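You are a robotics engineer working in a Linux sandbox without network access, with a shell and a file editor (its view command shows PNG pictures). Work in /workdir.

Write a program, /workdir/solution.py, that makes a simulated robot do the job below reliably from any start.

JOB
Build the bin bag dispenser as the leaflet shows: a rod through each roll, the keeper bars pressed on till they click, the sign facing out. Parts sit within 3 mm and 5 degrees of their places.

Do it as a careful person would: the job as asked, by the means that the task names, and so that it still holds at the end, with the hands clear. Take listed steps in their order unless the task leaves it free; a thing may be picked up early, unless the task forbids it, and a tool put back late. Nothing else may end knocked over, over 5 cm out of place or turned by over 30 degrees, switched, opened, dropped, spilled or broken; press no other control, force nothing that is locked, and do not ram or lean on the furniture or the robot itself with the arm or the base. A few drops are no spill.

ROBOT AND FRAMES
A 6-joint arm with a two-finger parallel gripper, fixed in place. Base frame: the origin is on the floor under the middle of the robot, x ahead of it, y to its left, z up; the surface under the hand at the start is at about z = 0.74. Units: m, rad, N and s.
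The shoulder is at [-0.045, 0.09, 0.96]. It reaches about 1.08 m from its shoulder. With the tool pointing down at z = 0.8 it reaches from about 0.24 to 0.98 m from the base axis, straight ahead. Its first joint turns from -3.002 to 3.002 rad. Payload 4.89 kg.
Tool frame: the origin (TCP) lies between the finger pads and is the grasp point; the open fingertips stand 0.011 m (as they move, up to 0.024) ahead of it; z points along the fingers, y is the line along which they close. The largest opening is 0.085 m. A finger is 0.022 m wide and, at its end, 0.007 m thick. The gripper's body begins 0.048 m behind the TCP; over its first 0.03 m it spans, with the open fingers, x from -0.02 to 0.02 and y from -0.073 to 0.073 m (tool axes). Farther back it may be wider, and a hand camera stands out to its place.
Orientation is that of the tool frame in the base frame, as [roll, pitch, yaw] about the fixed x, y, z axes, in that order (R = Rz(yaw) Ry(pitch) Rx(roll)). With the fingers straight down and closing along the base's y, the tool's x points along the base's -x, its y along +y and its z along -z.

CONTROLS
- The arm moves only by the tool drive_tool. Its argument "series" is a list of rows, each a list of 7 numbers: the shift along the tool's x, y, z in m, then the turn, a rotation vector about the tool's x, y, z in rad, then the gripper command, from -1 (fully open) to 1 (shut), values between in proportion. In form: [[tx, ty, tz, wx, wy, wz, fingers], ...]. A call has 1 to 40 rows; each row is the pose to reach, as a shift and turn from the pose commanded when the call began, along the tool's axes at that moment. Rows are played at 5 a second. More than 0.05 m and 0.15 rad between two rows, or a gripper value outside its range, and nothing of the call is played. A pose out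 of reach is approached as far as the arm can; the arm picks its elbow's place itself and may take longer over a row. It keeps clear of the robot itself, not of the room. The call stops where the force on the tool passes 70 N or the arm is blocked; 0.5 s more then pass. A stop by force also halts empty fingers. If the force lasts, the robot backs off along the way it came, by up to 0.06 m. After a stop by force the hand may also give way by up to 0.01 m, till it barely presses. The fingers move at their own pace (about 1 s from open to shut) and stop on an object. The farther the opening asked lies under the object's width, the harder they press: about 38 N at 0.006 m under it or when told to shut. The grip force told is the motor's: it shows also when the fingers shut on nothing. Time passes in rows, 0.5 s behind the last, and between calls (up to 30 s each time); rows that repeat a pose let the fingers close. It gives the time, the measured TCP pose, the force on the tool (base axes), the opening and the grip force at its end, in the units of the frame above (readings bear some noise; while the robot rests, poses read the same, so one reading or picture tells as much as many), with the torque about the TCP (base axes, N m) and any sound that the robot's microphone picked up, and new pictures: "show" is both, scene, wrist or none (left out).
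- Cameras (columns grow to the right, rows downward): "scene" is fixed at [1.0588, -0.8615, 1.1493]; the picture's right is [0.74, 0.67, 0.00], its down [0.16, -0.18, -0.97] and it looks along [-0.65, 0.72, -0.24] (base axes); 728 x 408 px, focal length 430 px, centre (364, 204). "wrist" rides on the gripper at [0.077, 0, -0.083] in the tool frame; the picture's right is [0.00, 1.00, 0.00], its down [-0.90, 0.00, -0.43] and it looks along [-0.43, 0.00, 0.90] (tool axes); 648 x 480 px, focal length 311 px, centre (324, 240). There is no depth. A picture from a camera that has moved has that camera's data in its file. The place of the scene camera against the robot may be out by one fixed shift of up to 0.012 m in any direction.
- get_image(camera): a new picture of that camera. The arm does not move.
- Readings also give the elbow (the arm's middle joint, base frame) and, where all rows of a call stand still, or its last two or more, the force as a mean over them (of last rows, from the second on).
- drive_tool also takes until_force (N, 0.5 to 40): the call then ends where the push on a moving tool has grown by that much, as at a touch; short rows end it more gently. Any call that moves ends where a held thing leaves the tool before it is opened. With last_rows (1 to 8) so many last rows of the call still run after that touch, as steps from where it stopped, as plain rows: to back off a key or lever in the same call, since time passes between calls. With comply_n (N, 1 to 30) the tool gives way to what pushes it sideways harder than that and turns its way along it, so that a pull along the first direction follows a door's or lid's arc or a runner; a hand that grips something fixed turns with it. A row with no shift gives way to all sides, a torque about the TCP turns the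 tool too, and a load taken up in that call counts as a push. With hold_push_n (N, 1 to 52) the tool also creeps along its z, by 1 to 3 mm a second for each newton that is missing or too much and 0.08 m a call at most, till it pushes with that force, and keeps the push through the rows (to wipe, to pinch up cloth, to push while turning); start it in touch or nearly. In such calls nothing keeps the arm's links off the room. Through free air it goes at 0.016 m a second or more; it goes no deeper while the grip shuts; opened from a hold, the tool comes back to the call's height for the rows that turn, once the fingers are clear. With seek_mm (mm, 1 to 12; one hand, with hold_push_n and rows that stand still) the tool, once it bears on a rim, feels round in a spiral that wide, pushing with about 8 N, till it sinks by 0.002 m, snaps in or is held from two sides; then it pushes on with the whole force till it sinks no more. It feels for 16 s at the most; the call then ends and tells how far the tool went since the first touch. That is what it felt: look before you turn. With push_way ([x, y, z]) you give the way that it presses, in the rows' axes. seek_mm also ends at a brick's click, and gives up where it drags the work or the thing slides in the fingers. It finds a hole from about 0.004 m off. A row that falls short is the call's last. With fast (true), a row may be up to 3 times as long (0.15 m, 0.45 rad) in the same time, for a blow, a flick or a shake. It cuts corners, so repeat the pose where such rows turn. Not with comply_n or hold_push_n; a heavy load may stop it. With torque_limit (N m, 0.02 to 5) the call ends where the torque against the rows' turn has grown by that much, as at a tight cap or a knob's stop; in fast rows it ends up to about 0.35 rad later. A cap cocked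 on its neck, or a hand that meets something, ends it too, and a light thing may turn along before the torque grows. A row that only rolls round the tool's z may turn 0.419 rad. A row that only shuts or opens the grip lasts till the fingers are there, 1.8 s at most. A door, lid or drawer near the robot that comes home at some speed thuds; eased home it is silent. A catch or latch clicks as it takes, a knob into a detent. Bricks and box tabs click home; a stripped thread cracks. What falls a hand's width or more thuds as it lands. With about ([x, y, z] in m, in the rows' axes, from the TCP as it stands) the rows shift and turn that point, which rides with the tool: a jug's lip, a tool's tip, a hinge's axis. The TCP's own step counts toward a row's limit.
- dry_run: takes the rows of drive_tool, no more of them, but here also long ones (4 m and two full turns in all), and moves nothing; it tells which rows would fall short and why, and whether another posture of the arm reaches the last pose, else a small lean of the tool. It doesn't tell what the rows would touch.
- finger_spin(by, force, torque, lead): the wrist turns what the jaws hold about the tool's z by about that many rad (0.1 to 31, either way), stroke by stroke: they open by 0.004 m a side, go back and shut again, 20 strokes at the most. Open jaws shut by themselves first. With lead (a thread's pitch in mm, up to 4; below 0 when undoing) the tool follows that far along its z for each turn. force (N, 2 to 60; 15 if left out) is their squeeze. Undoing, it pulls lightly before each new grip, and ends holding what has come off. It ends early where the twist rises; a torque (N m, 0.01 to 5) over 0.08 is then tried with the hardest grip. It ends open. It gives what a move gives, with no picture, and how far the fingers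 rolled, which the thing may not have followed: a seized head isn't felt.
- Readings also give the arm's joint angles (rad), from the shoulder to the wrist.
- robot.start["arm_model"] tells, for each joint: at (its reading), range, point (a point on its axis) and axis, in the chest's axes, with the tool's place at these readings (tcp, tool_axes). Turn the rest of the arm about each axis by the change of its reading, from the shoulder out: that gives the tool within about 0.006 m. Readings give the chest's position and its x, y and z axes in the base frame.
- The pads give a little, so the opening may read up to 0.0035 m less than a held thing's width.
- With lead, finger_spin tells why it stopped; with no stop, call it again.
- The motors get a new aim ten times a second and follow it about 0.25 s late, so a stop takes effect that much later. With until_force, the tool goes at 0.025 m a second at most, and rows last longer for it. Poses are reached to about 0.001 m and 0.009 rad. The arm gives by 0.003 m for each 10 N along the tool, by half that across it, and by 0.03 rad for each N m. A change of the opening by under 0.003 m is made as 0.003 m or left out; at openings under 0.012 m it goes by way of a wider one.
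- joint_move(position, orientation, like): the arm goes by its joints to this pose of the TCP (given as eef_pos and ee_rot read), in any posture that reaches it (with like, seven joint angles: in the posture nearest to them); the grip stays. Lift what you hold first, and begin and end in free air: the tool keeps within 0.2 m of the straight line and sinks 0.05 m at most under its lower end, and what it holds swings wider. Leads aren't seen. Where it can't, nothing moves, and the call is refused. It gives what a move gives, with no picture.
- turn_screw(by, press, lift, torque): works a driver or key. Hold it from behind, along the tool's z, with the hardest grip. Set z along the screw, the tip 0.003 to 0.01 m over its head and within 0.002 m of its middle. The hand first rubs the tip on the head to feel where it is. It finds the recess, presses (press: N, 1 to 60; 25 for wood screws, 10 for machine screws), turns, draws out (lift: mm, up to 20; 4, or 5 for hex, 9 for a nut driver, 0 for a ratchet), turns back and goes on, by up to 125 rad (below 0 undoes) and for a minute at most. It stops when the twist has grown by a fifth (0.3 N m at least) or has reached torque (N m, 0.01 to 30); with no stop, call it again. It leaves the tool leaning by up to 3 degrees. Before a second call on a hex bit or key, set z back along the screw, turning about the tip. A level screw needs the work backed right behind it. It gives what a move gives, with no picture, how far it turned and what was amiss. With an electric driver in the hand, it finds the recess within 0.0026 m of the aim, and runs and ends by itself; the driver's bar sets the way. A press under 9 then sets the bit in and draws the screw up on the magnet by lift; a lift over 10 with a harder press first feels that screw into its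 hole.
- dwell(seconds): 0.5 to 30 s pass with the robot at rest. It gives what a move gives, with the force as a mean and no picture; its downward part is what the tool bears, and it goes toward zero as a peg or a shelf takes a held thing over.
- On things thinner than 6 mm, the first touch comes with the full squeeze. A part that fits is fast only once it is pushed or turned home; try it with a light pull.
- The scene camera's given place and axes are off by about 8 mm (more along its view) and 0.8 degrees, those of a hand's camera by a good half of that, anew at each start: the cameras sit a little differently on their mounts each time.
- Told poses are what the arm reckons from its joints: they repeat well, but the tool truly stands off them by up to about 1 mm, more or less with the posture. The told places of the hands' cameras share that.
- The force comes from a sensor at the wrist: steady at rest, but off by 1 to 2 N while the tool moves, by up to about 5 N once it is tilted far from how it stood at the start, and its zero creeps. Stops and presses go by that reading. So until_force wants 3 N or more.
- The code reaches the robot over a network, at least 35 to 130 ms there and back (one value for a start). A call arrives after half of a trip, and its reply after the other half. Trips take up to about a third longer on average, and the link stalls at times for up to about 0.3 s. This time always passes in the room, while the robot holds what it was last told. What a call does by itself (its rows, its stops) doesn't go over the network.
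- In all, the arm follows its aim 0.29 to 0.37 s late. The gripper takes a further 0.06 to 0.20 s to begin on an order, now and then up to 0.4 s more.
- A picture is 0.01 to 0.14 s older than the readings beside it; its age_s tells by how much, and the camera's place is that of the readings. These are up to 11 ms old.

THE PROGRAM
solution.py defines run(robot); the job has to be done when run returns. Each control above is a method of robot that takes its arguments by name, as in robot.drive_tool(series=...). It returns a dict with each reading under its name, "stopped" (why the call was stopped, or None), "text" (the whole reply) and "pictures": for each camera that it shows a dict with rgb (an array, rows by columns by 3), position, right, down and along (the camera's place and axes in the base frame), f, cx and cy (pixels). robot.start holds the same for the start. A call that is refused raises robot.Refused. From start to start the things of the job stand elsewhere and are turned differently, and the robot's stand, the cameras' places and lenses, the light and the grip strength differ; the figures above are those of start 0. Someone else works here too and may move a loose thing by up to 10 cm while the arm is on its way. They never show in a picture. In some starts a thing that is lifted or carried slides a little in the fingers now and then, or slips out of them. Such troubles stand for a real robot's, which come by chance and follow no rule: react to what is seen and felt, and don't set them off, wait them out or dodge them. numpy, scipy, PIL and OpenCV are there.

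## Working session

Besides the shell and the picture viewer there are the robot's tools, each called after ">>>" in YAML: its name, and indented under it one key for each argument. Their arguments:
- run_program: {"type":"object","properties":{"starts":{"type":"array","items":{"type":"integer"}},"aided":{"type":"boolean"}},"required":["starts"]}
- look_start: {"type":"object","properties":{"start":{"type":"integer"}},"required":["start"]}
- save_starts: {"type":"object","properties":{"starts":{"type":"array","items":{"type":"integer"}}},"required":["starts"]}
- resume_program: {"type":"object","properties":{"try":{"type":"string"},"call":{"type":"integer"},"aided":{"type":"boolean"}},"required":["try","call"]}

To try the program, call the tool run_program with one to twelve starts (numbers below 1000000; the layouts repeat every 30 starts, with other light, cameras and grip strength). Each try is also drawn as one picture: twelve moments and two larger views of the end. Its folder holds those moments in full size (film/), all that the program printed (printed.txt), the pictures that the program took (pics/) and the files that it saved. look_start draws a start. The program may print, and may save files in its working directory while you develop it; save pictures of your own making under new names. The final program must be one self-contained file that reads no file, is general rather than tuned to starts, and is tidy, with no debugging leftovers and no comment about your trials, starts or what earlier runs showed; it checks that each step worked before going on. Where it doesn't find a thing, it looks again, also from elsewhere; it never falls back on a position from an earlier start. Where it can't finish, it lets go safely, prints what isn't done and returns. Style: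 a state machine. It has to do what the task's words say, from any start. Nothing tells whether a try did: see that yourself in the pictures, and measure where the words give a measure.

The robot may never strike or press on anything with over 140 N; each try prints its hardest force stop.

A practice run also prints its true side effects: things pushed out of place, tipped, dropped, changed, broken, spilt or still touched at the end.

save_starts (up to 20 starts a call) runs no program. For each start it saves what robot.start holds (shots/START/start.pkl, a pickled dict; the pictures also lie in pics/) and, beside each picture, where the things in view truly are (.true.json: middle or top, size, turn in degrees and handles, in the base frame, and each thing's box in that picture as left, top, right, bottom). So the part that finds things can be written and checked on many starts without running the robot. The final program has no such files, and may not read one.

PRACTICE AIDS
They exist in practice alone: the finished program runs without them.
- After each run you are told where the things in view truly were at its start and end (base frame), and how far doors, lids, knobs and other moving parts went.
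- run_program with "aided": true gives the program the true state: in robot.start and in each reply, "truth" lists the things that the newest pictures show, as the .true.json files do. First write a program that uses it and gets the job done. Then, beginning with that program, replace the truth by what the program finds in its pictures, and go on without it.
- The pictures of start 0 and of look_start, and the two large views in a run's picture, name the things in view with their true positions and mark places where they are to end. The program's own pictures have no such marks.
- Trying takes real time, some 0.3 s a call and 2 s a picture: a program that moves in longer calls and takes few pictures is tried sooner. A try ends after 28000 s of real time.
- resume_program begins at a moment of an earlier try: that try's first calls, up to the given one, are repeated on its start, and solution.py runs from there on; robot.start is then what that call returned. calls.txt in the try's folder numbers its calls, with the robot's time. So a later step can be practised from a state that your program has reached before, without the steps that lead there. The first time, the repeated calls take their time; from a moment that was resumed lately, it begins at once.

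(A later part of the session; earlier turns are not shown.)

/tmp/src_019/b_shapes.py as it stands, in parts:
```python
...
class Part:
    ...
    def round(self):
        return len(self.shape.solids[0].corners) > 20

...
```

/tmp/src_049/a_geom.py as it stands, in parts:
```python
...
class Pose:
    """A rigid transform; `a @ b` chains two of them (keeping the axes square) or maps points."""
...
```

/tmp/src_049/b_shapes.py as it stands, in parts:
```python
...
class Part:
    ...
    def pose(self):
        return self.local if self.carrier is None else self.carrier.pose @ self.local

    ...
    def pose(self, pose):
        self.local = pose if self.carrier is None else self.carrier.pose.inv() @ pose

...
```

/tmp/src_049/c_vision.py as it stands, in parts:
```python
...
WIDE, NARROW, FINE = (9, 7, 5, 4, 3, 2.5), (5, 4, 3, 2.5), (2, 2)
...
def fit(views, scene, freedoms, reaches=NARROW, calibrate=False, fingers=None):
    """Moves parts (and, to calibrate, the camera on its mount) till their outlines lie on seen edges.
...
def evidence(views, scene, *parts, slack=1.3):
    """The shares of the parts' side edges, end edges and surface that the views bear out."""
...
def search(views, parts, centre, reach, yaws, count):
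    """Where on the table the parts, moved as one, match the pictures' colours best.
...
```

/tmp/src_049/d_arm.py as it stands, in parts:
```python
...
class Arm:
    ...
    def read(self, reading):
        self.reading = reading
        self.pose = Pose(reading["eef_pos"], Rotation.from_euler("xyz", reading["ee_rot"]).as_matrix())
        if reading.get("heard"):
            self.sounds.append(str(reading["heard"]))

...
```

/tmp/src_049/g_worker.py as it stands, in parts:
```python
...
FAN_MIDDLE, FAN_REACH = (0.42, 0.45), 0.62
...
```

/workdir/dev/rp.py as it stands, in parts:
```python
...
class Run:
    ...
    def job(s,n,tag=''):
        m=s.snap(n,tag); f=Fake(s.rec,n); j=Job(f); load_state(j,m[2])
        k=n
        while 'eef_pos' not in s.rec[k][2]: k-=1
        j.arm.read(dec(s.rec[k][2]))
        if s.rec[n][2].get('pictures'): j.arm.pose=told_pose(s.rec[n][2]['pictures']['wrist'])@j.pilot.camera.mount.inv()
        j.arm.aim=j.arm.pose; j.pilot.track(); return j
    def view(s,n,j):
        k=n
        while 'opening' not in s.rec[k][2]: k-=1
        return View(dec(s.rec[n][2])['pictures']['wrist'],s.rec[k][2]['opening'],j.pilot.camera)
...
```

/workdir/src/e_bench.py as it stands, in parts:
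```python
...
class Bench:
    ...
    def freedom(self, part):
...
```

```bash
cd /workdir; cat src/h_job.py | sed -n 1,400p
```

```text
# ---------------------------------------------------------------- the job

class State(Enum):
    SURVEY = "find the parts"
    PLATE = "stand a side plate in its channel"
    LAY = "lay a roll in the rack"
    THREAD = "thread a rod into the roll"
    CENTRE = "push the rod through the roll"
    HANG = "hang the roll in its notches"
    TRIM = "centre the hung roll and its rod"
    KEEPER = "press a keeper bar on"
    SIGN = "stand the sign in its slot"
    CLEAR = "bring a part into the open"
    TIP = "tip a keeper bar onto its groove"
    UPEND = "stand a fallen part on its end"
    SHELVE = "put the sign back in the rack"
    INSPECT = "check the dispenser"
    RECOVER = "get clear"
    SEEK = "look for what is lost"
    END = "end"


class Job(Worker):
    """The state machine. Each state does one step, checks it, and returns the state that follows."""

    ATTEMPTS = 12
    NUDGES = (0, 0), (0, 0), (0.0018, 0), (-0.0018, 0), (0, 0.0018), (0, -0.0018)

    def __init__(self, robot):
        super().__init__(robot)
        self.done = self.bench.done
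        self.surveyed = False
        self.setback = None      # the latest one
        self.kept = None         # a part that has stayed in the hand through one setback
        self.searches = Counter()        # how often each lost thing has been looked for in vain

    def run(self):
        handlers = {State.SURVEY: self.survey, State.PLATE: self.fit_plate, State.LAY: self.lay_roll,
                    State.THREAD: self.thread_rod, State.CENTRE: self.centre_rod, State.HANG: self.hang_roll,
                    State.TRIM: self.trim_roll, State.KEEPER: self.press_keeper, State.SIGN: self.fit_sign,
                    State.CLEAR: self.bring_clear, State.TIP: self.tip_keeper, State.UPEND: self.upend,
                    State.SHELVE: self.shelve, State.INSPECT: self.inspect, State.RECOVER: self.recover,
                    State.SEEK: self.seek_lost}
        visits, state = Counter(), self.next_state()
        while state is not State.END:
            step = state, len(self.done)
            visits[step] += 1
            if visits[step] > self.ATTEMPTS * (2 if state in (State.RECOVER, State.SEEK) else 1):
                break
            try:
                state = handlers[state]()
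            except (Setback, ArithmeticError, ValueError, cv2.error) as setback:
                if str(setback) != str(self.setback):
                    print(f"Setback while trying to {state.value}: {setback}.")
                self.setback = setback
                state = State.CLEAR if isinstance(setback, HemmedIn) else State.RECOVER
        self.finish()

    def next_state(self):
        """The leaflet's first step that is not done."""
        bench = self.bench
        if not self.surveyed:
            return State.SURVEY
        if self.to_seek():
            return State.SEEK
        if self.first_open(bench.plates):
            return State.PLATE
        if roll := self.first_open(bench.rolls):
            rod = self.rod_in(roll)
            if rod and roll.carrier is bench.base:
                return State.TRIM
            if rod and abs(rod.local.p[1]) < 0.002 and not rod.tumbled:
                return State.HANG
            if roll.carrier is not bench.rack or abs(roll.local.p[1]) > 0.045 and not self.pilot.load:
                return State.LAY
            return State.CENTRE if rod else State.THREAD
        if self.first_open(bench.keepers):
            return State.KEEPER
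        return State.INSPECT if bench.sign in self.done else State.SIGN

    def to_seek(self):
        """A lost thing that is worth looking for now; a held roll would hide the small ones."""
        lost = (thing for thing in self.bench.parts if thing.lost and thing is not self.bench.leaflet)
        blinkered = self.pilot.load in self.bench.rolls
        return next((thing for thing in lost if self.searches[thing] < 3 and not (thing.width and blinkered)), None)

    def first_open(self, parts):
        return next((part for part in parts if part not in self.done), None)

    def rod_in(self, roll):
        return next((rod for rod in self.bench.rods if rod.carrier is roll and not rod.lost), None)

    # ------------------------------------------------------------ survey

    def survey(self):
        bench, pilot = self.bench, self.pilot
        for azimuths, middle, reach in ((FAN, FAN_MIDDLE, FAN_REACH), (WIDE_FAN, (0.15, 0.0), 1.0)):
            shots = self.scan(azimuths)
            pilot.camera.learn_grey([picture for picture, _ in shots])
            bench.front = front_edge(self.views(shots))
            if bench.find(self.views(shots), bench.base, middle, reach, slack=3.0):
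                self.calibrate(shots)
                views = self.views(shots)
                for thing in bench.parts:
                    if thing.lost or thing is bench.base:
                        bench.find(views, thing, middle, reach)
                bench.calibrate(views, WIDE[1:], View.of_fingers(shots, pilot.camera))
            if not any(thing.lost for thing in bench.parts if thing is not bench.leaflet):
                self.surveyed = True
                return self.next_state()
        raise Setback("not seen: " + ", ".join(thing.name for thing in bench.parts if thing.lost))

    def calibrate(self, shots):
        """Adds pictures of the base from several sides, and finds from them how the camera sits on its mount."""
        bench, pilot, found = self.bench, self.pilot, self.bench.base.pose
        centre = bench.base.centre
        sides = (1.5, 0.40, 0.0), (0.0, 0.38, 0.25), (-1.5, 0.40, -0.25), (-2.5, 0.42, -0.1)
        poses = [pilot.aimed_at(centre, distance, heading_of(centre) + swing, lean) for swing, distance, lean in sides]
        shots += self.shots_from([pose.at_height(max(pose.p[2], TABLE_Z + 0.3)) for pose in poses])
        views = self.views(shots)
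        for fingers in (View.of_fingers(shots, pilot.camera), None):
            bench.calibrate(views, (20, 14, 11) + WIDE, fingers)
            if sum(bench.borne_out([view], bench.base) for view in views[-4:]) >= 3:
                pilot.camera.mask_margin = 3
                return
            pilot.camera.error, bench.base.pose = Pose(), found
        raise Setback("the pictures of the base do not agree")

    # ------------------------------------------------------------ side plates, keeper bars and the sign

    def free_channels(self):
        taken = [np.sign(plate.local.p[0]) for plate in self.bench.plates if plate in self.done]
        return [side * CHANNEL_X for side in BOTH_WAYS if side not in taken]

    def bare_plate(self):
        bench = self.bench
        return next(p for p in bench.plates if not any(k.carrier is p for k in bench.keepers if k in self.done))

    def places(self, part):
        """The (cost, pose) pairs of where a flat part may end."""
        base = self.bench.base.pose
        if part is self.bench.sign:
            return [(0, base @ flat(0, SIGN_SLOT_Y, FLOOR, math.pi / 2))]
        if part in self.bench.plates:
            poses = [base @ flat(x, 0, FLOOR) for x in self.free_channels()]
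        else:
            plate = self.bare_plate().pose
            poses = [Pose(plate @ (0, 0, PLATE_H - KEEPER_SKIRT), upright(plate).R)]
        return [(0, turned_round(pose, way)) for pose, way in product(poses, BOTH_WAYS)]

    def edge_grip(self, part, places):
        """The least trouble with which a flat part goes from its upper edge to one of the places, and that grip."""
        aside, depth = {"side plate": (0.036, 0.022), "keeper bar": (0.036, 0.0115), "sign": (0.0, 0.013)}[part.name]
        frame = part.plumb if part.upended else part.pose       # the fingers tip a part that leans in its slot upright
        top, grips = frame @ Pose((0, 0, part.shape.hi[2])), []
        wide = part.width + 0.016 + 2.3 * np.linalg.norm(frame @ part.shape.middle - part.centre)
        for way, lean, end in product(BOTH_WAYS, np.arange(-4, 5) * 0.15, (-1, 1)[:1 + bool(aside)]):
            pose = straddle(top, end * way * aside, depth - 0.008 * abs(lean), part.width, way, lean)
            cost = 3 * max(abs(lean), math.acos(np.clip(-pose.R[2, 2], -1, 1))) + 3 * (end > 0)
            grips.append((cost, Grip(pose, wide)))
        opening = part.width + 0.01
        return self.best_grip(part, grips, lambda in_hand: self.choose_place(in_hand, places, opening, [part])[0])

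    def fetch_flat(self, part):
        """Takes a flat part by its upper edge; tells whether it can be had so."""
        if self.pilot.load:
            return abs(part.local.R[1, 0]) > 0.9 and part.local.R[2, 2] < 0
        if part is self.bench.sign:
            if abs(part.pose.R[2, 0]) > 0.4:
                return False
            self.read_sign()
        elif part in self.bench.keepers and part.tumbled:
            self.read_keeper(part)
        else:
            self.locate(part)
        _, grip = self.edge_grip(part, self.places(part))
        if grip:
            self.take(part, grip)
        return grip is not None

    def insert(self, holder, places, entry, force):
        """Pushes the held part down into or onto its holder, which it enters by `entry`."""
        arm, part = self.arm, self.pilot.load
        opening, heights = self.spanned(part) + 0.01, (entry + 0.1, entry + 0.012)
        tight = part is self.bench.sign and holder is self.bench.base
        for across, along in self.NUDGES:
            place = self.bring(holder, places, opening, heights) @ part.local
            aim = place.moved(across * place.R[:, 0] + along * np.cross(UP, place.R[:, 0]))
            if not tight:
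                arm.move(raised(aim @ part.local.inv(), entry + 0.004))
            if not tight or self.hook_in(aim, entry):
                arm.sounds.clear()
                arm.feel(raised(aim @ part.local.inv(), -0.01 - 0.0003 * force), force, 0.0025)
                if self.clicked() or self.is_down(place, entry):
                    self.let_go(holder, opening, place)
                    return
            arm.move(raised(arm.aim, entry + 0.003), 0.008)
            heights = heights[-1:]
        raise Setback(f"the {part.name} does not go home")

    def hook_in(self, place, entry):
        """Dips a corner of the held sign into its slot, feels for the floor and the slot's end, and lowers the rest.

        Tells whether both were felt, and then takes from them how the sign sits in the fingers.
        """
        arm, sign = self.arm, self.bench.sign
        side = -math.copysign(1, sign.local.R[0, 1])
        corner = Pose((0, side * SIGN_HALF, 0))

        def dipped(inset, height, dip=0.12):
            offset = Pose((across, -side * inset, height), turn((-side * dip, 0, 0)))
            return place @ corner @ offset @ (sign.local @ corner).inv()

        def reached():
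            return ((place @ corner).inv() @ arm.aim @ sign.local @ corner).p * (1, -side, 1)

        rim = entry
        for across in vec(0, 1, -1, 2, -2, 0) * 0.0008:
            arm.move(dipped(0.008, entry + 0.012), 0.01)
            if arm.feel(dipped(0.008, -0.006), 4, 0.002):
                return False
            if (floor := reached()[2]) < rim - 0.005:
                break
            rim = max(rim, floor)
        else:
            return False
        arm.move(dipped(0.008, floor + 0.002), rest=0)
        if arm.feel(dipped(-0.008, floor + 0.002), 3.5, 0.0008):
            return False
        end = reached()[1] - 0.0006
        arm.feel(dipped(end, floor + 0.002, 0), 8, 0.0015)
        sign.local = dipped(end, floor, 0).inv() @ place
        return True

    def is_down(self, place, entry):
        """Tells whether the held part has sunk to its place, both by the hand's height and as it is seen."""
        part = self.pilot.load
        view = self.pilot.look()
        middle = (part.centre - place @ part.shape.middle)[2]
        self.measure_load(view)
        highest = (part.pose @ part.shape.corners - place @ part.shape.corners)[:, 2].max()
        return middle < 0.36 * entry and highest < 0.55 * entry

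    def clicked(self):
        return any(word in sound for sound in self.arm.sounds for word in ("snap", "click"))

    def seated(self, part):
        """Looks at a flat part on the base from the side, and tells whether all of it is in one of its places."""
        bench = self.bench
        face = self.near_face(part) if part in bench.plates else -part.pose.R[:, 0]
        view, before = self.locate(part, heading_of(-face), 0.3, face), part.local
        fit([view], bench.scene, [Freedom(part, SUNK, Pose(part.centre, part.pose.R))], WIDE)
        if part.local.p[2] < FLOOR - 0.001:
            part.local = before
        corners = part.pose @ part.shape.corners
        offs = [(np.abs(corners - place @ part.shape.corners).max(), place) for _, place in self.places(part)]
        off, place = min(offs, key=itemgetter(0))
        if off < 0.0035 and bench.borne_out([view], part):
            part.pose = place
            self.done.add(part)
        return part in self.done

    def fit_plate(self):
        base, plate = self.bench.base, self.first_open(self.bench.plates)
        if plate.carrier is not base or not self.seated(plate):
            if not self.fetch_flat(plate):
                return State.UPEND
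            self.insert(base, lambda: self.places(plate), CHANNEL_TOP - FLOOR, 14)
        return self.next_state()

    def press_keeper(self):
        keeper, plate = self.first_open(self.bench.keepers), self.bare_plate()
        if not self.pilot.load:
            self.locate(self.bench.base)
        if not self.fetch_flat(keeper):
            return State.TIP
        self.insert(plate, lambda: self.places(keeper), KEEPER_SKIRT, 30)
        for along in (0, 0.07, -0.07):
            if not self.clicked():
                self.push_down(keeper, along, 35)
        if not self.clicked():
            raise Setback("the keeper bar did not click")
        self.done.add(keeper)
        return self.next_state()

    def read_keeper(self, keeper):
        """Locates a keeper bar that has tumbled, and finds which way up it is.

        Its underside has the dark groove, its sides a faint seam, and its top is plain.
        """
        def line(pose, unseen):
            keeper.pose = pose
            lines = [view.groove(keeper, self.bench.scene) for view in views]
            return max((depth for depth in lines if depth is not None), default=unseen)

        across = upright(keeper.pose)
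        views = [self.locate(keeper, across.yaw, 0.26, way * across.R[:, 0]) for way in BOTH_WAYS]
        poses = [keeper.flipped(0, quarter * math.pi / 2, 0) for quarter in range(4)]
        merits = [line(pose, 0.15) - line(poses[k - 2], 0.0) + 0.015 * pose.R[2, 2] for k, pose in enumerate(poses)]
        keeper.pose = poses[np.argmax(merits)]

    def push_down(self, part, along, force):
        """Presses on the top of a part with the shut fingertips."""
        top = part.pose @ Pose((0, 0, part.shape.hi[2]))
        _, pose = cheapest([(0, straddle(top, along, 0, 0, way)) for way in BOTH_WAYS],
                           lambda pose: self.pilot.trouble([pose, raised(pose, 0.03)], 0, [part]))
        if pose is None:
            raise Setback(f"there is no room to press on the {part.name}")
        self.pilot.travel(self.above(pose, 0.03), 0.0)
        self.arm.move(raised(pose, 0.012))
        self.arm.feel(raised(pose, -0.006 - 0.0003 * force), force, 0.0025)
        self.withdraw()

    def fit_sign(self):
        base, sign = self.bench.base, self.bench.sign
        if sign.carrier is base and sign.tumbled:
            self.read_sign()
        if sign.carrier is not base or not self.seated(sign):
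            if not self.fetch_flat(sign):
                return State.SHELVE if sign.on_end and not self.pilot.load else State.UPEND
            self.insert(base, lambda: self.places(sign), SIGN_SLOT_TOP - FLOOR, 12)
        return self.next_state()

    def read_sign(self):
        """Locates the sign and makes sure on which of its faces, and which way up, its print is."""
        sign = self.bench.sign
        for _ in range(2):
            view = self.locate(sign, heading_of(sign.pose.R[:, 0]), 0.3, -sign.pose.R[:, 0])
            for _ in range(2):
                if view.blue_field(sign, self.bench.scene) > 0.12:
                    sign.tumbled = False
                    return
                sign.pose = sign.flipped(math.pi, 0, 0)
            sign.pose = sign.flipped(0, 0, math.pi)
        raise Setback("the print on the sign cannot be made out")

    # ------------------------------------------------------------ parts that have fallen over

    def bring_clear(self):
        """Carries or slides the part that was found hemmed in to where the fingers can get round it."""
        bench, part, trouble_at = self.bench, self.setback.part, self.setback.trouble
        if part.on_end or part.carrier not in (bench.table, bench.astray):
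            return State.RECOVER
        if part not in bench.plates or not self.carry_clear(part, trouble_at):
            self.slide(part, *self.choose_slide(part, trouble_at))
        return State.RECOVER

    def carry_clear(self, plate, trouble_at):
        """Takes a lying side plate by a tooth, the fingertips in its notches, onto the base; tells whether it can."""
        up, opening = math.copysign(1, plate.pose.R[2, 0]), TOOTH + 0.005
        spots = [self.bench.base.pose @ flat(x, 0, FLOOR + plate.width / 2, yaw)
                 for x, yaw in product((0, 0.025, -0.025), (0, math.pi))]
        lying = [tilted(spot, -up * math.pi / 2) @ Pose(-plate.shape.middle) for spot in spots]
        places = [(trouble_at(pose), pose.moved(0.004 * UP)) for pose in lying]
        teeth = [plate.pose @ Pose((up * plate.width / 2, y, NOTCH_FLOOR + 0.015), np.roll(EYE, 1, 0) * (up, 1, up))
                 for y in span(NOTCH_PITCH / 2)]
        grips = [(4 * abs(lean) + 500 * (0.007 - bite),
                  Grip(straddle(tooth, 0, bite - FINGER_HALF * math.sin(abs(lean)), TOOTH, way, lean), opening))
                 for tooth, way, lean, bite in product(teeth, BOTH_WAYS, (0, 0.2, -0.2), (0.007, 0.005))]
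        trouble, grip = self.best_grip(plate, grips, lambda held: self.choose_place(held, places, opening, [plate])[0])
        if trouble < 40:
            self.take(plate, grip)
            self.set_down(places, opening)
        return trouble < 40

    def tip_keeper(self):
        """Takes a keeper bar by the rim that is uppermost, and sets it down on its groove or on an edge.

        From that edge it falls onto its groove or, if it lay upside down, onto its side.
        """
        keeper, opening = self.first_open(self.bench.keepers), KEEPER_H + 0.004
        tilts = [(cost, way * tilt) for (cost, tilt), way in product(((0, 0), (3, 0.59), (30, 2.18)), BOTH_WAYS)]
        places = self.free_places(keeper, keeper.centre, tilts)

        def onward(in_hand):
            return self.choose_place(in_hand, places, opening, [keeper])[0]

        if not self.pilot.load:
            grips = []
            for quarter, way, lean in product(range(4), BOTH_WAYS, (0, 0.3, -0.3, 0.6, -0.6)):
                top = tilted(Pose(keeper.centre, keeper.pose.R), quarter * math.pi / 2) @ Pose((0, 0, KEEPER_H / 2))
                pose = straddle(top, -way * 0.01, 0.0045 - 0.006 * abs(lean), KEEPER_H, way, lean)
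                grips.append((6 * abs(lean) + 10 * (1 - top.R[2, 2]), Grip(pose, KEEPER_H + 0.012)))
            self.take(keeper, self.choose_grip(keeper, grips, onward))
        self.set_down(places, opening)
        return State.RECOVER

    @staticmethod
    def end_grips(part):
        """Leaning grips towards an end of a flat part, across whichever of its faces the fingers can get at."""
        grips = []
        for quarter, way, lean, aside, bite in product(range(4), BOTH_WAYS, (0.6, 0.45, 0.3, -0.6), (0.036, 0.054),
                                                       (0.014, 0.009, 0.0052, 0.004, 0.0032)):
            frame = tilted(Pose(part.centre, part.pose.R), quarter * math.pi / 2)
            width, height = 2 * part.shape.half[[2, 0] if quarter % 2 else [0, 2]]
            pose = straddle(frame @ Pose((0, 0, height / 2 - bite + 0.0115 * math.sin(abs(lean)))),
                            -np.sign(lean) * way * aside, 0, width, way, lean)
            cost = 2 * abs(lean - 0.55) + 20 * aside + 3 * (1 - frame.R[2, 2])
```

```bash
cd /workdir; cat dev/rp.py; cat dev/spy.py | head -120; ls runs | tail -30
```

```text
"""offline: restore a Job at a snapshot of a run"""
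import glob
exec(open('dev/lib.py').read())
_s=open('dev/spy.py').read(); exec(_s[:_s.index('RESUME=None')])
def rundir(r):
    a=str(r).split('_'); return glob.glob(f'runs/{int(a[0]):03d}_start'+(a[1] if len(a)>1 else '*'))[0]
def dec(l):
    l=dict(l)
    if l.get('pictures'): l['pictures']={c:dict(p,rgb=cv2.imdecode(p['rgb'],1)) if np.ndim(p['rgb'])<3 else p for c,p in l['pictures'].items()}
    return l
class Stop(Exception): pass
class Fake:
    class Refused(Exception): pass
    def __init__(s,rec,n=0): s.rec=rec; s.start=dec(rec[0][2]); s.n=n; s.live=False
    def __getattr__(s,name):
        def call(**kw):
            if not s.live or s.n+1>=len(s.rec) or s.rec[s.n+1][0]!=name: raise Stop((s.n,name))
            s.n+=1; return dec(s.rec[s.n][2])
        return call
class Run:
    def __init__(s,r): s.dir=rundir(r); s.rec,s.models=pickle.load(open(s.dir+'/rec.pkl','rb'))
    def snap(s,n,tag=''):
        c=[m for m in s.models if m[0]<=n and tag in m[1]]
        return c[-1]
    def job(s,n,tag=''):
        m=s.snap(n,tag); f=Fake(s.rec,n); j=Job(f); load_state(j,m[2])
        k=n
        while 'eef_pos' not in s.rec[k][2]: k-=1
        j.arm.read(dec(s.rec[k][2]))
        if s.rec[n][2].get('pictures'): j.arm.pose=told_pose(s.rec[n][2]['pictures']['wrist'])@j.pilot.camera.mount.inv()
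        j.arm.aim=j.arm.pose; j.pilot.track(); return j
    def view(s,n,j):
        k=n
        while 'opening' not in s.rec[k][2]: k-=1
        return View(dec(s.rec[n][2])['pictures']['wrist'],s.rec[k][2]['opening'],j.pilot.camera)
    def show(s,ns,scale=1,tag='',crop=None):
        ims=[]
        for n in ns:
            j=s.job(n,tag); im=draw(s.view(n,j),j.bench.scene,scale=scale)
            if crop: im=im[crop[1]*scale:crop[3]*scale,crop[0]*scale:crop[2]*scale].copy()
            cv2.putText(im,str(n),(5,18),0,0.6,(0,255,255),2); ims.append(im)
        return ims
def save(ims,cols=2,path='v/a.png'):
    while len(ims)%cols and len(ims)>cols: ims=ims+[ims[0]*0]
    cv2.imwrite(path,np.vstack([np.hstack(ims[i:i+cols]) for i in range(0,len(ims),cols)]))
if __name__=='__main__' and len(sys.argv)>2 and sys.argv[0].endswith('rp.py'):
    save(Run(sys.argv[1]).show([int(a) for a in sys.argv[2:]],scale=2 if len(sys.argv)==3 else 1))


# ================================================================ development spy (not part of the program)
import pickle, sys, time, traceback
_NAMES={'base':'dispenser base','leaflet':'dispenser leaflet','sign':'colour sign','blue roll':'blue bag roll','green roll':'green bag roll','black roll':'black bag roll'}
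class Spy:
    def __init__(s,robot):
        s.r=robot; s.start=robot.start; s.Refused=robot.Refused; s.n=0; s.rec=[]; s.out=open('log.txt','w'); s.truth=robot.start.get('truth') or []; s.t=0; s.pics=0; s.models=[]; s.job=[]; s.plan=None; s.left=None
        s.keep('start',{},robot.start)
    def keep(s,name,kw,l):
        m={k:v for k,v in l.items() if k not in('pictures','text')}
        if l.get('pictures'):
            m['pictures']={c:dict(p,rgb=cv2.imencode('.png',np.asarray(p['rgb']))[1]) for c,p in l['pictures'].items() if c=='wrist'}; s.truth=l.get('truth') or []; s.pics+=1
        s.rec.append((name,kw,m))
    def drop(s,kw):
        j=s.job[0] if s.job else None; p=j and j.pilot.load; rows=kw['series']
        if not p: s.left=None
        if not p or not DROPS or 'until_force' in kw or j.arm.asked: return False
        key=p.name.split()[-1]+('+rod' if len(j.bench.group(p))>1 else '')
        if s.plan is None:
            s.rng=np.random.default_rng(int(abs(s.start['eef_pos'][0])*1e4)+DROPS[0]); s.plan=list(DROPS[1])
        if key not in s.plan: return False
        if s.left is None: s.left=int(s.rng.integers(*(DROPS[2] if len(DROPS)>2 else (8,24))))
        if s.left>=len(rows): s.left-=len(rows); return False
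        s.plan.remove(key); k=max(s.left,1); s.left=None
        l=s.r.drive_tool(series=rows[:k]); s.n+=1; s.keep('drive_tool',dict(series=rows[:k]),l)
        for g in (1-2*(l['opening']+0.012)/0.085,1):
            kw2=dict(series=[[0,0,0,0,0,0,float(max(g,-1))]]); l=s.r.drive_tool(**kw2); s.n+=1; s.keep('drive_tool',kw2,l)
        s.say(f"    .{s.n} DROP {key} row {k}/{len(rows)} {l['eef_pos']} o={l['opening']}"); s.dropped=dict(l,stopped='dropped'); return True
    def say(s,*a): print(*a,file=s.out); s.out.flush()
    def __getattr__(s,name):
        def call(**kw):
            if name=='drive_tool' and s.drop(kw): return s.dropped
            l=getattr(s.r,name)(**kw); s.n+=1; s.keep(name,kw,l); s.t=l.get('t',s.t)
            if name=='drive_tool':
                odd=[k[:12]+':'+str(v)[:70] for k,v in l.items() if k.startswith(('out of','heard'))]+(['STOP '+l['stopped'][:60]] if l['stopped'] else [])
                s.say(f"    .{s.n} t={l['t']} {len(kw['series'])}r {kw.get('until_force','')} {l['eef_pos']} F{l['ft_force']} o={l['opening']}",*odd)
            return l
        return call
    def error(s,part):
        ts=[t for t in s.truth if t['name']==_NAMES.get(part.name,part.name)]
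        if not ts: return ''
        c=part.pose@(0,0.0965,0.1325) if part.name=='leaflet' else part.centre
        t=min(ts,key=lambda t:np.linalg.norm(c-t['centre']))
        return 'err %s tilt %s'%((part.pose.R.T@(c-t['centre'])*1000).round(1).tolist(),t['tilt'])
def dump_state(j):
    b=j.bench; cam=j.pilot.camera; al=[b.table,b.hand]+b.parts+[b.astray]
    return dict(parts=[(p.local.p.tolist(),p.local.R.tolist(),al.index(p.carrier) if p.carrier else None,p.lost) for p in al],tumbled=[p.tumbled for p in al],
        cam=(cam.error.p.tolist(),cam.error.R.tolist(),None if cam.grey is None else cam.grey.tolist(),cam.mask_margin),done=[al.index(p) for p in j.done],surveyed=j.surveyed,berths=[[(al.index(c),q.p.tolist(),q.R.tolist()) for c,q in p.berths] for p in al],asked=j.arm.asked,front=b.front and (b.front.p.tolist(),b.front.R.tolist()))
def load_state(j,s):
    b=j.bench; cam=j.pilot.camera; al=[b.table,b.hand]+b.parts+[b.astray]
    for p,(q,R,c,lost) in zip(al,s['parts']): p.local=Pose(q,R); p.carrier=None if c is None else al[c]; p.lost=lost
    for p,bs in zip(al,s.get('berths',[])): p.berths=[(al[c],Pose(q,R)) for c,q,R in bs]
    for p,t in zip(al,s.get('tumbled',[])): p.tumbled=t
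    cam.error=Pose(*s['cam'][:2]); cam.grey=np.float32(s['cam'][2]); cam.mask_margin=s['cam'][3]; j.done.clear(); j.done.update(al[i] for i in s['done']); j.surveyed=s['surveyed']; j.arm.asked=s['asked']; b.front=s.get('front') and Pose(*s['front'])
def verdict(spy):
    try:
        ts=spy.r.get_image(camera='scene')['truth']; b=next(t for t in ts if t['name']=='dispenser base'); F=flat(*b['centre'][:2],0,math.radians(b['yaw']))@Pose((0,0.01,0)); out=[]
        want={'side plate':[(x,0,.781) for x in(-.095,.095)],'keeper bar':[(x,0,.815) for x in(-.095,.095)],'rod':[(0,y,.796) for y in(-.072,0,.072)],'colour sign':[(0,-.124,.766)],'blue bag roll':[(0,.072,.792)],'green bag roll':[(0,0,.792)],'black bag roll':[(0,-.072,.792)]}
        for t in ts:
            if t['name'] in want: e=min((F.inv()@np.array(t['centre'])-w for w in want[t['name']]),key=np.linalg.norm)*1000; out.append('%s %.1f'%(t['name'].split()[0],np.linalg.norm(e))+('(%.1f)'%e[0] if t['name'][-3:] in('rod','oll') else ''))
        spy.say('VERDICT',len(out),', '.join(out))
    except Exception as e: spy.say('VERDICT ?',e)
RESUME=None
_run=run
def run(robot):
    spy=Spy(robot); job=spy.job
    def snap(tag):
        b=job[0].bench; cam=job[0].pilot.camera
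        spy.models.append((spy.n,tag,dump_state(job[0])))
    def wrap_(cls,name,show):
        f=getattr(cls,name)
        def g(self,*a,**k):
            r=f(self,*a,**k); show(self,r,*a,**k); return r
        setattr(cls,name,g)
    def ev(b,views,p): return '%d/%d/%d'%tuple(100*np.array(evidence(views,b.scene,p))[:3])
    def on_borne(b,r,views,p,*a): spy.say(f'  seen#{spy.n}',p.name,bool(r),ev(b,views,p),spy.error(p)); snap('seen '+p.name)
    def on_one(b,r,v,p): spy.say(f'  one#{spy.n}',p.name,bool(r),np.round(evidence([v],b.scene,*b.group(p)),2).tolist(),spy.error(p)); snap('one '+p.name)
    def on_find(b,r,views,p,*a,**k): spy.say(f'  find#{spy.n}',p.name,r,ev(b,views,p) if r else '',p.centre.round(3)); snap('find '+p.name)
    def on_cal(b,r,views,*a,**k): c=views[0].camera.error; spy.say('  cal',(c.p*1000).round(1),(rotvec_of(c.R)*1000).round(1),b.table.pose.p[2].round(4)); snap('cal')
    wrap_(Bench,'borne_out',on_borne); wrap_(Bench,'confirm_as_one',on_one); wrap_(Bench,'find',on_find); wrap_(Bench,'calibrate',on_cal)
    wrap_(Bench,'find_again',lambda b,r,v,p,*a: (spy.say(f'  fallen#{spy.n}',p.name,r,p.carrier.name,p.centre.round(3),p.pose.R[2].round(2),spy.error(p)),snap('fallen')))
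    wrap_(View,'blue_field',lambda v,r,*a: spy.say('  blue %.2f'%r)); wrap_(View,'groove',lambda v,r,*a: r is not None and spy.say('  groove %.2f'%r))
    wrap_(Job,'push_rod',lambda j,r,rod,c: (spy.say(f'  pushrod#{spy.n}',r,'at %.1f'%(rod.local.p[1]*1000)),snap('rod')))
    wrap_(Job,'choose_grip',lambda j,r,p,*a: spy.say('  grip',p.name,(p.pose.inv()@r.pose).p.round(3),r.pose.R[:,2].round(2),'cpu %.0f'%time.process_time()))
    wrap_(Job,'hook_in',lambda j,r,*a: spy.say('  hook',r,(j.bench.sign.local@j.bench.sign.shape.middle*1000).round(1)))
    wrap_(Job,'pushed_along',lambda j,r,*a: spy.say('  pushed',r))
    wrap_(Bench,'gone',lambda b,r,v: r and spy.say('  gone',[p.name for p in r]))
    wrap_(Job,'next_state',lambda j,r: (spy.say('==',r.name,spy.n,'t',spy.t,'cpu %.0f'%time.process_time()),snap('== '+r.name)))
    wrap_(Job,'seated',lambda j,r,p: (spy.say('  seated',r,(p.local.p*1000).round(1),spy.error(p)),snap('seated')))
    def on_load(j,r,v):
        p=j.pilot.load; spy.say(f'  load#{spy.n}',p.name,ev(j.bench,[v],p),(p.local@p.shape.middle*1000).round(1).tolist(),'pitch %.1f'%math.degrees(math.asin(p.local.R[2,1])),'slope %.1f'%math.degrees(math.asin(p.pose.R[2,1])),spy.error(p)); snap('load')
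    wrap_(Job,'measure_load',on_load)
    init=Job.__init__
    def init2(self,r):
        job.append(self); init(self,r)
        if ONLY and not ONLY(self,self.bench.sign): self.done.add(self.bench.sign)
        if RESUME: load_state(self,RESUME[min(RESUME,key=lambda q:math.dist(q,self.arm.pose.p))]); self.pilot.track()
    Job.__init__=init2
    si=Setback.__init__
    def si2(self,*a): spy.say('!!',*a); snap('setback'); si(self,*a)
    Setback.__init__=si2
    if ONLY:
        fo=Job.first_open
        Job.first_open=lambda j,parts: fo(j,[p for p in parts if ONLY(j,p)])
    try: _run(spy)
    except BaseException:
        spy.say(traceback.format_exc()); print(traceback.format_exc()[-600:])
    finally:
        verdict(spy)
        pickle.dump((spy.rec,spy.models),open('rec.pkl','wb'))
DROPS=None; ONLY=None
036_start160
036_start162
037_start20
037_start22
037_start23
037_start24
037_start25
037_start26
038_start22
039_start26
040_start25
041_start23
042_start22
043_start26
044_start20
045_start24
046_start181
046_start187
046_start193
046_start199
046_start202
046_start208
047_start202
048_start208
049_start213
049_start216
049_start224
049_start227
049_start231
049_start239
```

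```bash
cd /workdir; cat > /tmp/lf.py <<'EOF'
import sys,time
sys.argv=sys.argv[:1]+[]
exec(open('dev/rp.py').read())
def survey_views(r,j,n):
    return [r.view(k,j) for k in range(1,n+1) if r.rec[k][2].get('pictures')]
for name in ('49_216','49_224','49_227'):
    r=Run(name)
    n=[m[0] for m in r.models if 'find leaflet' in m[1]][0]
    j=r.job(n,'find leaflet'); b=j.bench; views=survey_views(r,j,n)
    t=[t for k in range(n+1) for t in (r.rec[k][2].get('truth') or []) if t['name']=='dispenser leaflet'][0]
    print(name,n,len(views),t['centre'],t['yaw'],b.leaflet.lost)
    L=b.leaflet; L.lost=True; L.local=Pose(); start=L.pose
    others=[p for p in b.scene if p is not L]
    t0=time.time()
    ms=search(views,[L],FAN_MIDDLE,FAN_REACH,np.radians(np.arange(0,360,4)),16)
    print('search',time.time()-t0)
    for m in ms[:6]:
        L.pose=m@start
        gap=min((L.gap(o,0.0),o.name) for o in others)
        c=L.pose@(0,0.0965,0.1325); y0=L.pose.yaw
        fit(views,others+[L],[b.freedom(L)],WIDE)
        print(c.round(3),round(math.degrees(y0)),gap,'->',(L.pose@(0,0.0965,0.1325)).round(3),round(math.degrees(L.pose.yaw)),min((round(L.gap(o,0.0),4),o.name) for o in others),np.round(evidence(views,others+[L],L),2))
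EOF
python /tmp/lf.py
```

```text
49_216 24 12 [0.489, 0.619, 0.873] -45.0 True
search 5.1492087841033936
[0.485 0.433 0.873] -132 (np.float64(-0.024), 'base') -> [0.484 0.432 0.873] -131 (np.float64(-0.024), 'base') [0.29 0.22 0.52]
[0.449 0.393 0.873] -132 (np.float64(-0.024), 'base') -> [0.448 0.391 0.873] -131 (np.float64(-0.024), 'base') [0.19 0.19 0.43]
[0.477 0.405 0.873] -140 (np.float64(-0.024000000000000108), 'base') -> [0.479 0.403 0.873] -140 (np.float64(-0.024), 'base') [0.28 0.15 0.42]
[0.517 0.457 0.873] -136 (np.float64(-0.024), 'base') -> [0.513 0.457 0.873] -135 (np.float64(-0.024), 'base') [0.12 0.15 0.56]
[0.451 0.455 0.873] 44 (np.float64(-0.024), 'base') -> [0.455 0.456 0.873] 43 (np.float64(-0.024), 'base') [0.32 0.22 0.56]
[0.425 0.365 0.873] -132 (np.float64(-0.024), 'base') -> [0.427 0.367 0.873] -132 (np.float64(-0.024), 'base') [0.21 0.16 0.39]
49_224 24 12 [0.691, 0.558, 0.873] -46.0 True
search 5.089496374130249
[0.065 0.639 0.873] -44 (0.0, 'base') -> [0.066 0.636 0.873] -45 (0.0, 'base') [0.12 0.43 0.44]
[0.093 0.615 0.873] -44 (0.0, 'base') -> [0.093 0.609 0.873] -45 (0.0, 'base') [0.18 0.43 0.42]
[0.037 0.667 0.873] -44 (0.0, 'base') -> [0.041 0.661 0.873] -45 (0.0, 'base') [0.17 0.43 0.45]
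[-0.163  0.867  0.873] -44 (0.0, 'base') -> [-0.157  0.861  0.873] -45 (0.0, 'base') [0.29 0.57 0.42]
[-0.135  0.839  0.873] -44 (0.0, 'base') -> [-0.133  0.836  0.873] -45 (0.0, 'base') [0.26 0.58 0.41]
[-0.199  0.903  0.873] -44 (0.0, 'base') -> [-0.191  0.894  0.873] -45 (0.0, 'base') [0.21 0.55 0.41]
49_227 24 12 [0.644, 0.727, 0.873] -43.0 False
search 4.724966287612915
[0.641 0.727 0.872] -44 (0.0, 'base') -> [0.645 0.728 0.872] -43 (0.0, 'base') [0.7  0.96 0.71]
[0.477 0.505 0.872] -136 (np.float64(-0.024), 'base') -> [0.482 0.508 0.872] -138 (np.float64(-0.024), 'base') [0.29 0.14 0.4 ]
[0.521 0.549 0.872] -136 (np.float64(-0.024), 'base') -> [0.519 0.549 0.872] -136 (np.float64(-0.024), 'base') [0.18 0.12 0.47]
[0.487 0.583 0.872] 44 (np.float64(-0.024), 'base') -> [0.487 0.582 0.872] 43 (np.float64(-0.024), 'base') [0.25 0.11 0.49]
[0.577 0.787 0.872] -44 (0.0, 'base') -> [0.573 0.795 0.872] -43 (0.0, 'base') [0.23 0.78 0.66]
[0.429 0.461 0.872] -136 (np.float64(-0.024), 'base') -> [0.426 0.459 0.872] -136 (np.float64(-0.024), 'base') [0.31 0.13 0.35]
```

```bash
cd /workdir; grep -n "FAN\|BOARD" src/*.py; sed -n 1,75p src/b_shapes.py; for d in /tmp/src_0*; do echo $d; grep -A3 "def leaflet_shape" $d/b_shapes.py | tail -2; done
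```

```text
src/b_shapes.py:4:NOTHING, PALE, SLATE, WOOD, ORANGE, STEEL, WHITE, BLUE, GREEN, BLACK, BORE, BOARD, PRINT = range(13)
src/b_shapes.py:16:         BOARD: ((1.12, 9, 0.2), *GREY),
src/b_shapes.py:190:    return Shape([Solid([(0, 0.002), (0.003, 0), (0.155, 0.263), (0.152, 0.265)], 0, *span(0.21), BOARD),
src/c_vision.py:558:        rivals = [own, BOARD, PRINT] + {STEEL: greys, BLACK: greys, WHITE: greys + [SLATE]}.get(own, [])
src/g_worker.py:8:FAN, WIDE_FAN = (5, 30, 55, 80), (-70, -45, -20, 5, 30, 55, 80, 105, 130)
src/g_worker.py:9:FAN_MIDDLE, FAN_REACH = (0.42, 0.45), 0.62
src/g_worker.py:57:        find(self.views(self.scan(np.add(FAN, 12 * swing))), thing, FAN_MIDDLE, FAN_REACH)
src/h_job.py:99:        for azimuths, middle, reach in ((FAN, FAN_MIDDLE, FAN_REACH), (WIDE_FAN, (0.15, 0.0), 1.0)):

# ---------------------------------------------------------------- what the parts look like

NOTHING, PALE, SLATE, WOOD, ORANGE, STEEL, WHITE, BLUE, GREEN, BLACK, BORE, BOARD, PRINT = range(13)

# Typical colour of each paint, with the table's grey at 1.
COLOURS = np.array([[1.0, 1.0, 1.0], [1.0, 1.0, 1.0], [0.42, 0.48, 0.55], [0.80, 0.55, 0.28],
                    [1.30, 0.62, 0.28], [1.05, 1.05, 1.05], [1.35, 1.35, 1.30], [0.20, 0.50, 1.00],
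                    [0.32, 0.78, 0.30], [0.16, 0.16, 0.17], [0.15, 0.09, 0.05], [1.45, 1.45, 1.42],
                    [1.0, 1.0, 1.0]])

# The bands (from, to, softness) of lightness, redness and blueness in which each paint shows.
GREY = (-0.12, 0.14, 0.08), (-0.22, 0.15, 0.1)
BANDS = {PALE: ((0.6, 9, 0.15), *GREY),
         WHITE: ((0.7, 9, 0.2), *GREY),
         BOARD: ((1.12, 9, 0.2), *GREY),
         STEEL: ((-1, 9, 0.1), *GREY),
         SLATE: ((0.04, 0.78, 0.1), (-0.4, 0.03, 0.08), (-0.05, 0.38, 0.08)),
         WOOD: ((0.08, 1.3, 0.05), (0.17, 0.6, 0.08), (-1.2, -0.22, 0.1)),
         ORANGE: ((0.25, 9, 0.1), (0.52, 9, 0.14), (-9, -0.2, 0.1)),
         BLUE: ((-1, 9, 0.1), (-9, -0.2, 0.1), (0.32, 9, 0.12)),
         GREEN: ((-1, 9, 0.1), (-9, -0.25, 0.1), (-9, -0.2, 0.1)),
         BLACK: ((-1, 0.5, 0.15), (-0.15, 0.18, 0.1), (-0.2, 0.2, 0.1)),
         BORE: ((-1, 0.45, 0.15), (-0.1, 9, 0.1))}
PLAIN_SLATE = (0.04, 1.1, 0.1), (-0.25, -0.035, 0.03), (0.0, 0.2, 0.04)

# How far the edges of each paint are told by tint alone, and not by lightness.
BY_TINT = np.array([{WOOD: 0.6, ORANGE: 0.95}.get(paint, 0.3) for paint in range(len(COLOURS))])

TABLE_Z = 0.74
TABLE_DEPTH = 0.595      # from its front edge to the wall
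FLOOR = 0.008            # thickness of the base
CHANNEL_X = 0.095        # the side plates stand this far from the base's middle
CHANNEL_TOP = 0.024
SIGN_SLOT_Y = -0.124
SIGN_SLOT_TOP = 0.018
PLATE_H = 0.066
NOTCH_PITCH = 0.072
NOTCH_FLOOR = 0.042
TOOTH = 0.059            # the length of a side plate's tooth, between two notches
SIGN_H, SIGN_HALF = 0.036, 0.075
KEEPER_H = 0.0165
KEEPER_SKIRT = 0.008     # how far a keeper bar sinks over its plate
ROD_R, ROD_END_R, ROD_HALF = 0.006, 0.0046, 0.118
ROLL_R, ROLL_HALF, BORE_R = 0.0256, 0.082, 0.0105
RACK_FLOOR, RACK_PITCH, RIB_TOP = 0.006, 0.045, 0.020
CRADLE_Z = 0.0418        # height of the axis of a roll that lies between two ribs of the rack
REST_PITCH, REST_ROD_Z = 0.040, 0.020
ROD_Z = FLOOR + NOTCH_FLOOR + ROD_R
ROLL_SAG = BORE_R - ROD_R


class Solid:
    """A convex outline (anticlockwise, in the two axes after `axis`) drawn out along `axis`, and scaled at its ends."""

    def __init__(self, outline, axis, lo, hi, paint, scales=(1, 1)):
        low, high = (np.roll(np.column_stack([np.full(len(outline), float(end)), np.multiply(outline, scale)]), axis, 1)
                     for end, scale in zip((lo, hi), scales))
        normals, along = np.cross(np.roll(low, -1, axis=0) - low, high - low), EYE[axis]
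        normals /= np.linalg.norm(normals, axis=1, keepdims=True)
        self.paint = paint
        self.corners = np.vstack([low, high])
        self.normals = np.vstack([normals, along, -along])
        self.offsets = np.r_[(normals * low).sum(1), hi, -lo]
        self.edges = []
        for i, normal in enumerate(normals):
            j = (i + 1) % len(normals)
            self.edges += [(low[i], low[j], normal, -along), (high[i], high[j], normal, along),
                           (low[i], high[i], normals[i - 1], normal)]

    def entry(self, origin, rays):
        """Distance along each ray at which it enters (infinite where it misses), and the normal there."""
        rate = rays @ self.normals.T
        rate[np.abs(rate) < 1e-12] = 1e-12
        t = (self.offsets - origin @ self.normals.T) / rate
/tmp/src_018
    return Shape([Solid([(0, 0.002), (0.003, 0), (0.155, 0.263), (0.152, 0.265)], 0, *span(0.21), BOARD),
                  Solid([(0.01, 0), (0.15, 0), (0.15, 0.245)], 0, *span(0.15), PRINT)])
/tmp/src_019
    return Shape([Solid([(0, 0.002), (0.003, 0), (0.155, 0.263), (0.152, 0.265)], 0, *span(0.21), BOARD),
                  Solid([(0.01, 0), (0.15, 0), (0.15, 0.245)], 0, *span(0.15), PRINT)])
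/tmp/src_020
    return Shape([Solid([(0, 0.002), (0.003, 0), (0.155, 0.263), (0.152, 0.265)], 0, *span(0.21), BOARD),
                  Solid([(0.01, 0), (0.15, 0), (0.15, 0.245)], 0, *span(0.15), PRINT)])
/tmp/src_022
    return Shape([Solid([(0, 0.002), (0.003, 0), (0.155, 0.263), (0.152, 0.265)], 0, *span(0.21), BOARD),
                  Solid([(0.01, 0), (0.15, 0), (0.15, 0.245)], 0, *span(0.15), PRINT)])
/tmp/src_024
    return Shape([Solid([(0, 0.002), (0.003, 0), (0.155, 0.263), (0.152, 0.265)], 0, *span(0.21), BOARD),
                  Solid([(0.01, 0), (0.15, 0), (0.15, 0.245)], 0, *span(0.15), PRINT)])
/tmp/src_025
    return Shape([Solid([(0, 0.002), (0.003, 0), (0.155, 0.263), (0.152, 0.265)], 0, *span(0.21), BOARD),
                  Solid([(0.01, 0), (0.15, 0), (0.15, 0.245)], 0, *span(0.15), PRINT)])
/tmp/src_026
    return Shape([Solid([(0, 0.002), (0.003, 0), (0.155, 0.263), (0.152, 0.265)], 0, *span(0.21), BOARD),
                  Solid([(0.01, 0), (0.15, 0), (0.15, 0.245)], 0, *span(0.15), PRINT)])
/tmp/src_029
    return Shape([Solid([(0, 0.002), (0.003, 0), (0.155, 0.263), (0.152, 0.265)], 0, *span(0.21), BOARD),
                  Solid([(0.01, 0), (0.15, 0), (0.15, 0.245)], 0, *span(0.15), PRINT)])
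/tmp/src_033
    return Shape([Solid([(0, 0.002), (0.003, 0), (0.155, 0.263), (0.152, 0.265)], 0, *span(0.21), BOARD),
                  Solid([(0.01, 0), (0.15, 0), (0.15, 0.245)], 0, *span(0.15), PRINT)])
/tmp/src_035
    return Shape([Solid([(0, 0.002), (0.003, 0), (0.155, 0.263), (0.152, 0.265)], 0, *span(0.21), BOARD),
                  Solid([(0.01, 0), (0.15, 0), (0.15, 0.245)], 0, *span(0.15), PRINT)])
/tmp/src_036
    return Shape([Solid([(0, 0.002), (0.003, 0), (0.155, 0.263), (0.152, 0.265)], 0, *span(0.21), BOARD),
                  Solid([(0.01, 0), (0.15, 0), (0.15, 0.245)], 0, *span(0.15), PRINT)])
/tmp/src_037
    return Shape([Solid([(0, 0.002), (0.003, 0), (0.155, 0.263), (0.152, 0.265)], 0, *span(0.21), BOARD),
                  Solid([(0.01, 0), (0.15, 0), (0.15, 0.245)], 0, *span(0.15), PRINT)])
/tmp/src_046
    return Shape([Solid([(0, 0.002), (0.003, 0), (0.155, 0.263), (0.152, 0.265)], 0, *span(0.21), BOARD),
                  Solid([(0.01, 0), (0.15, 0), (0.15, 0.245)], 0, *span(0.15), PRINT)])
/tmp/src_049
    return Shape([Solid([(0, 0.002), (0.003, 0), (0.155, 0.263), (0.152, 0.265)], 0, *span(0.21), BOARD),
                  Solid([(0.01, 0), (0.19, 0), (0.15, 0.245)], 0, *span(0.1), PRINT)])
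```

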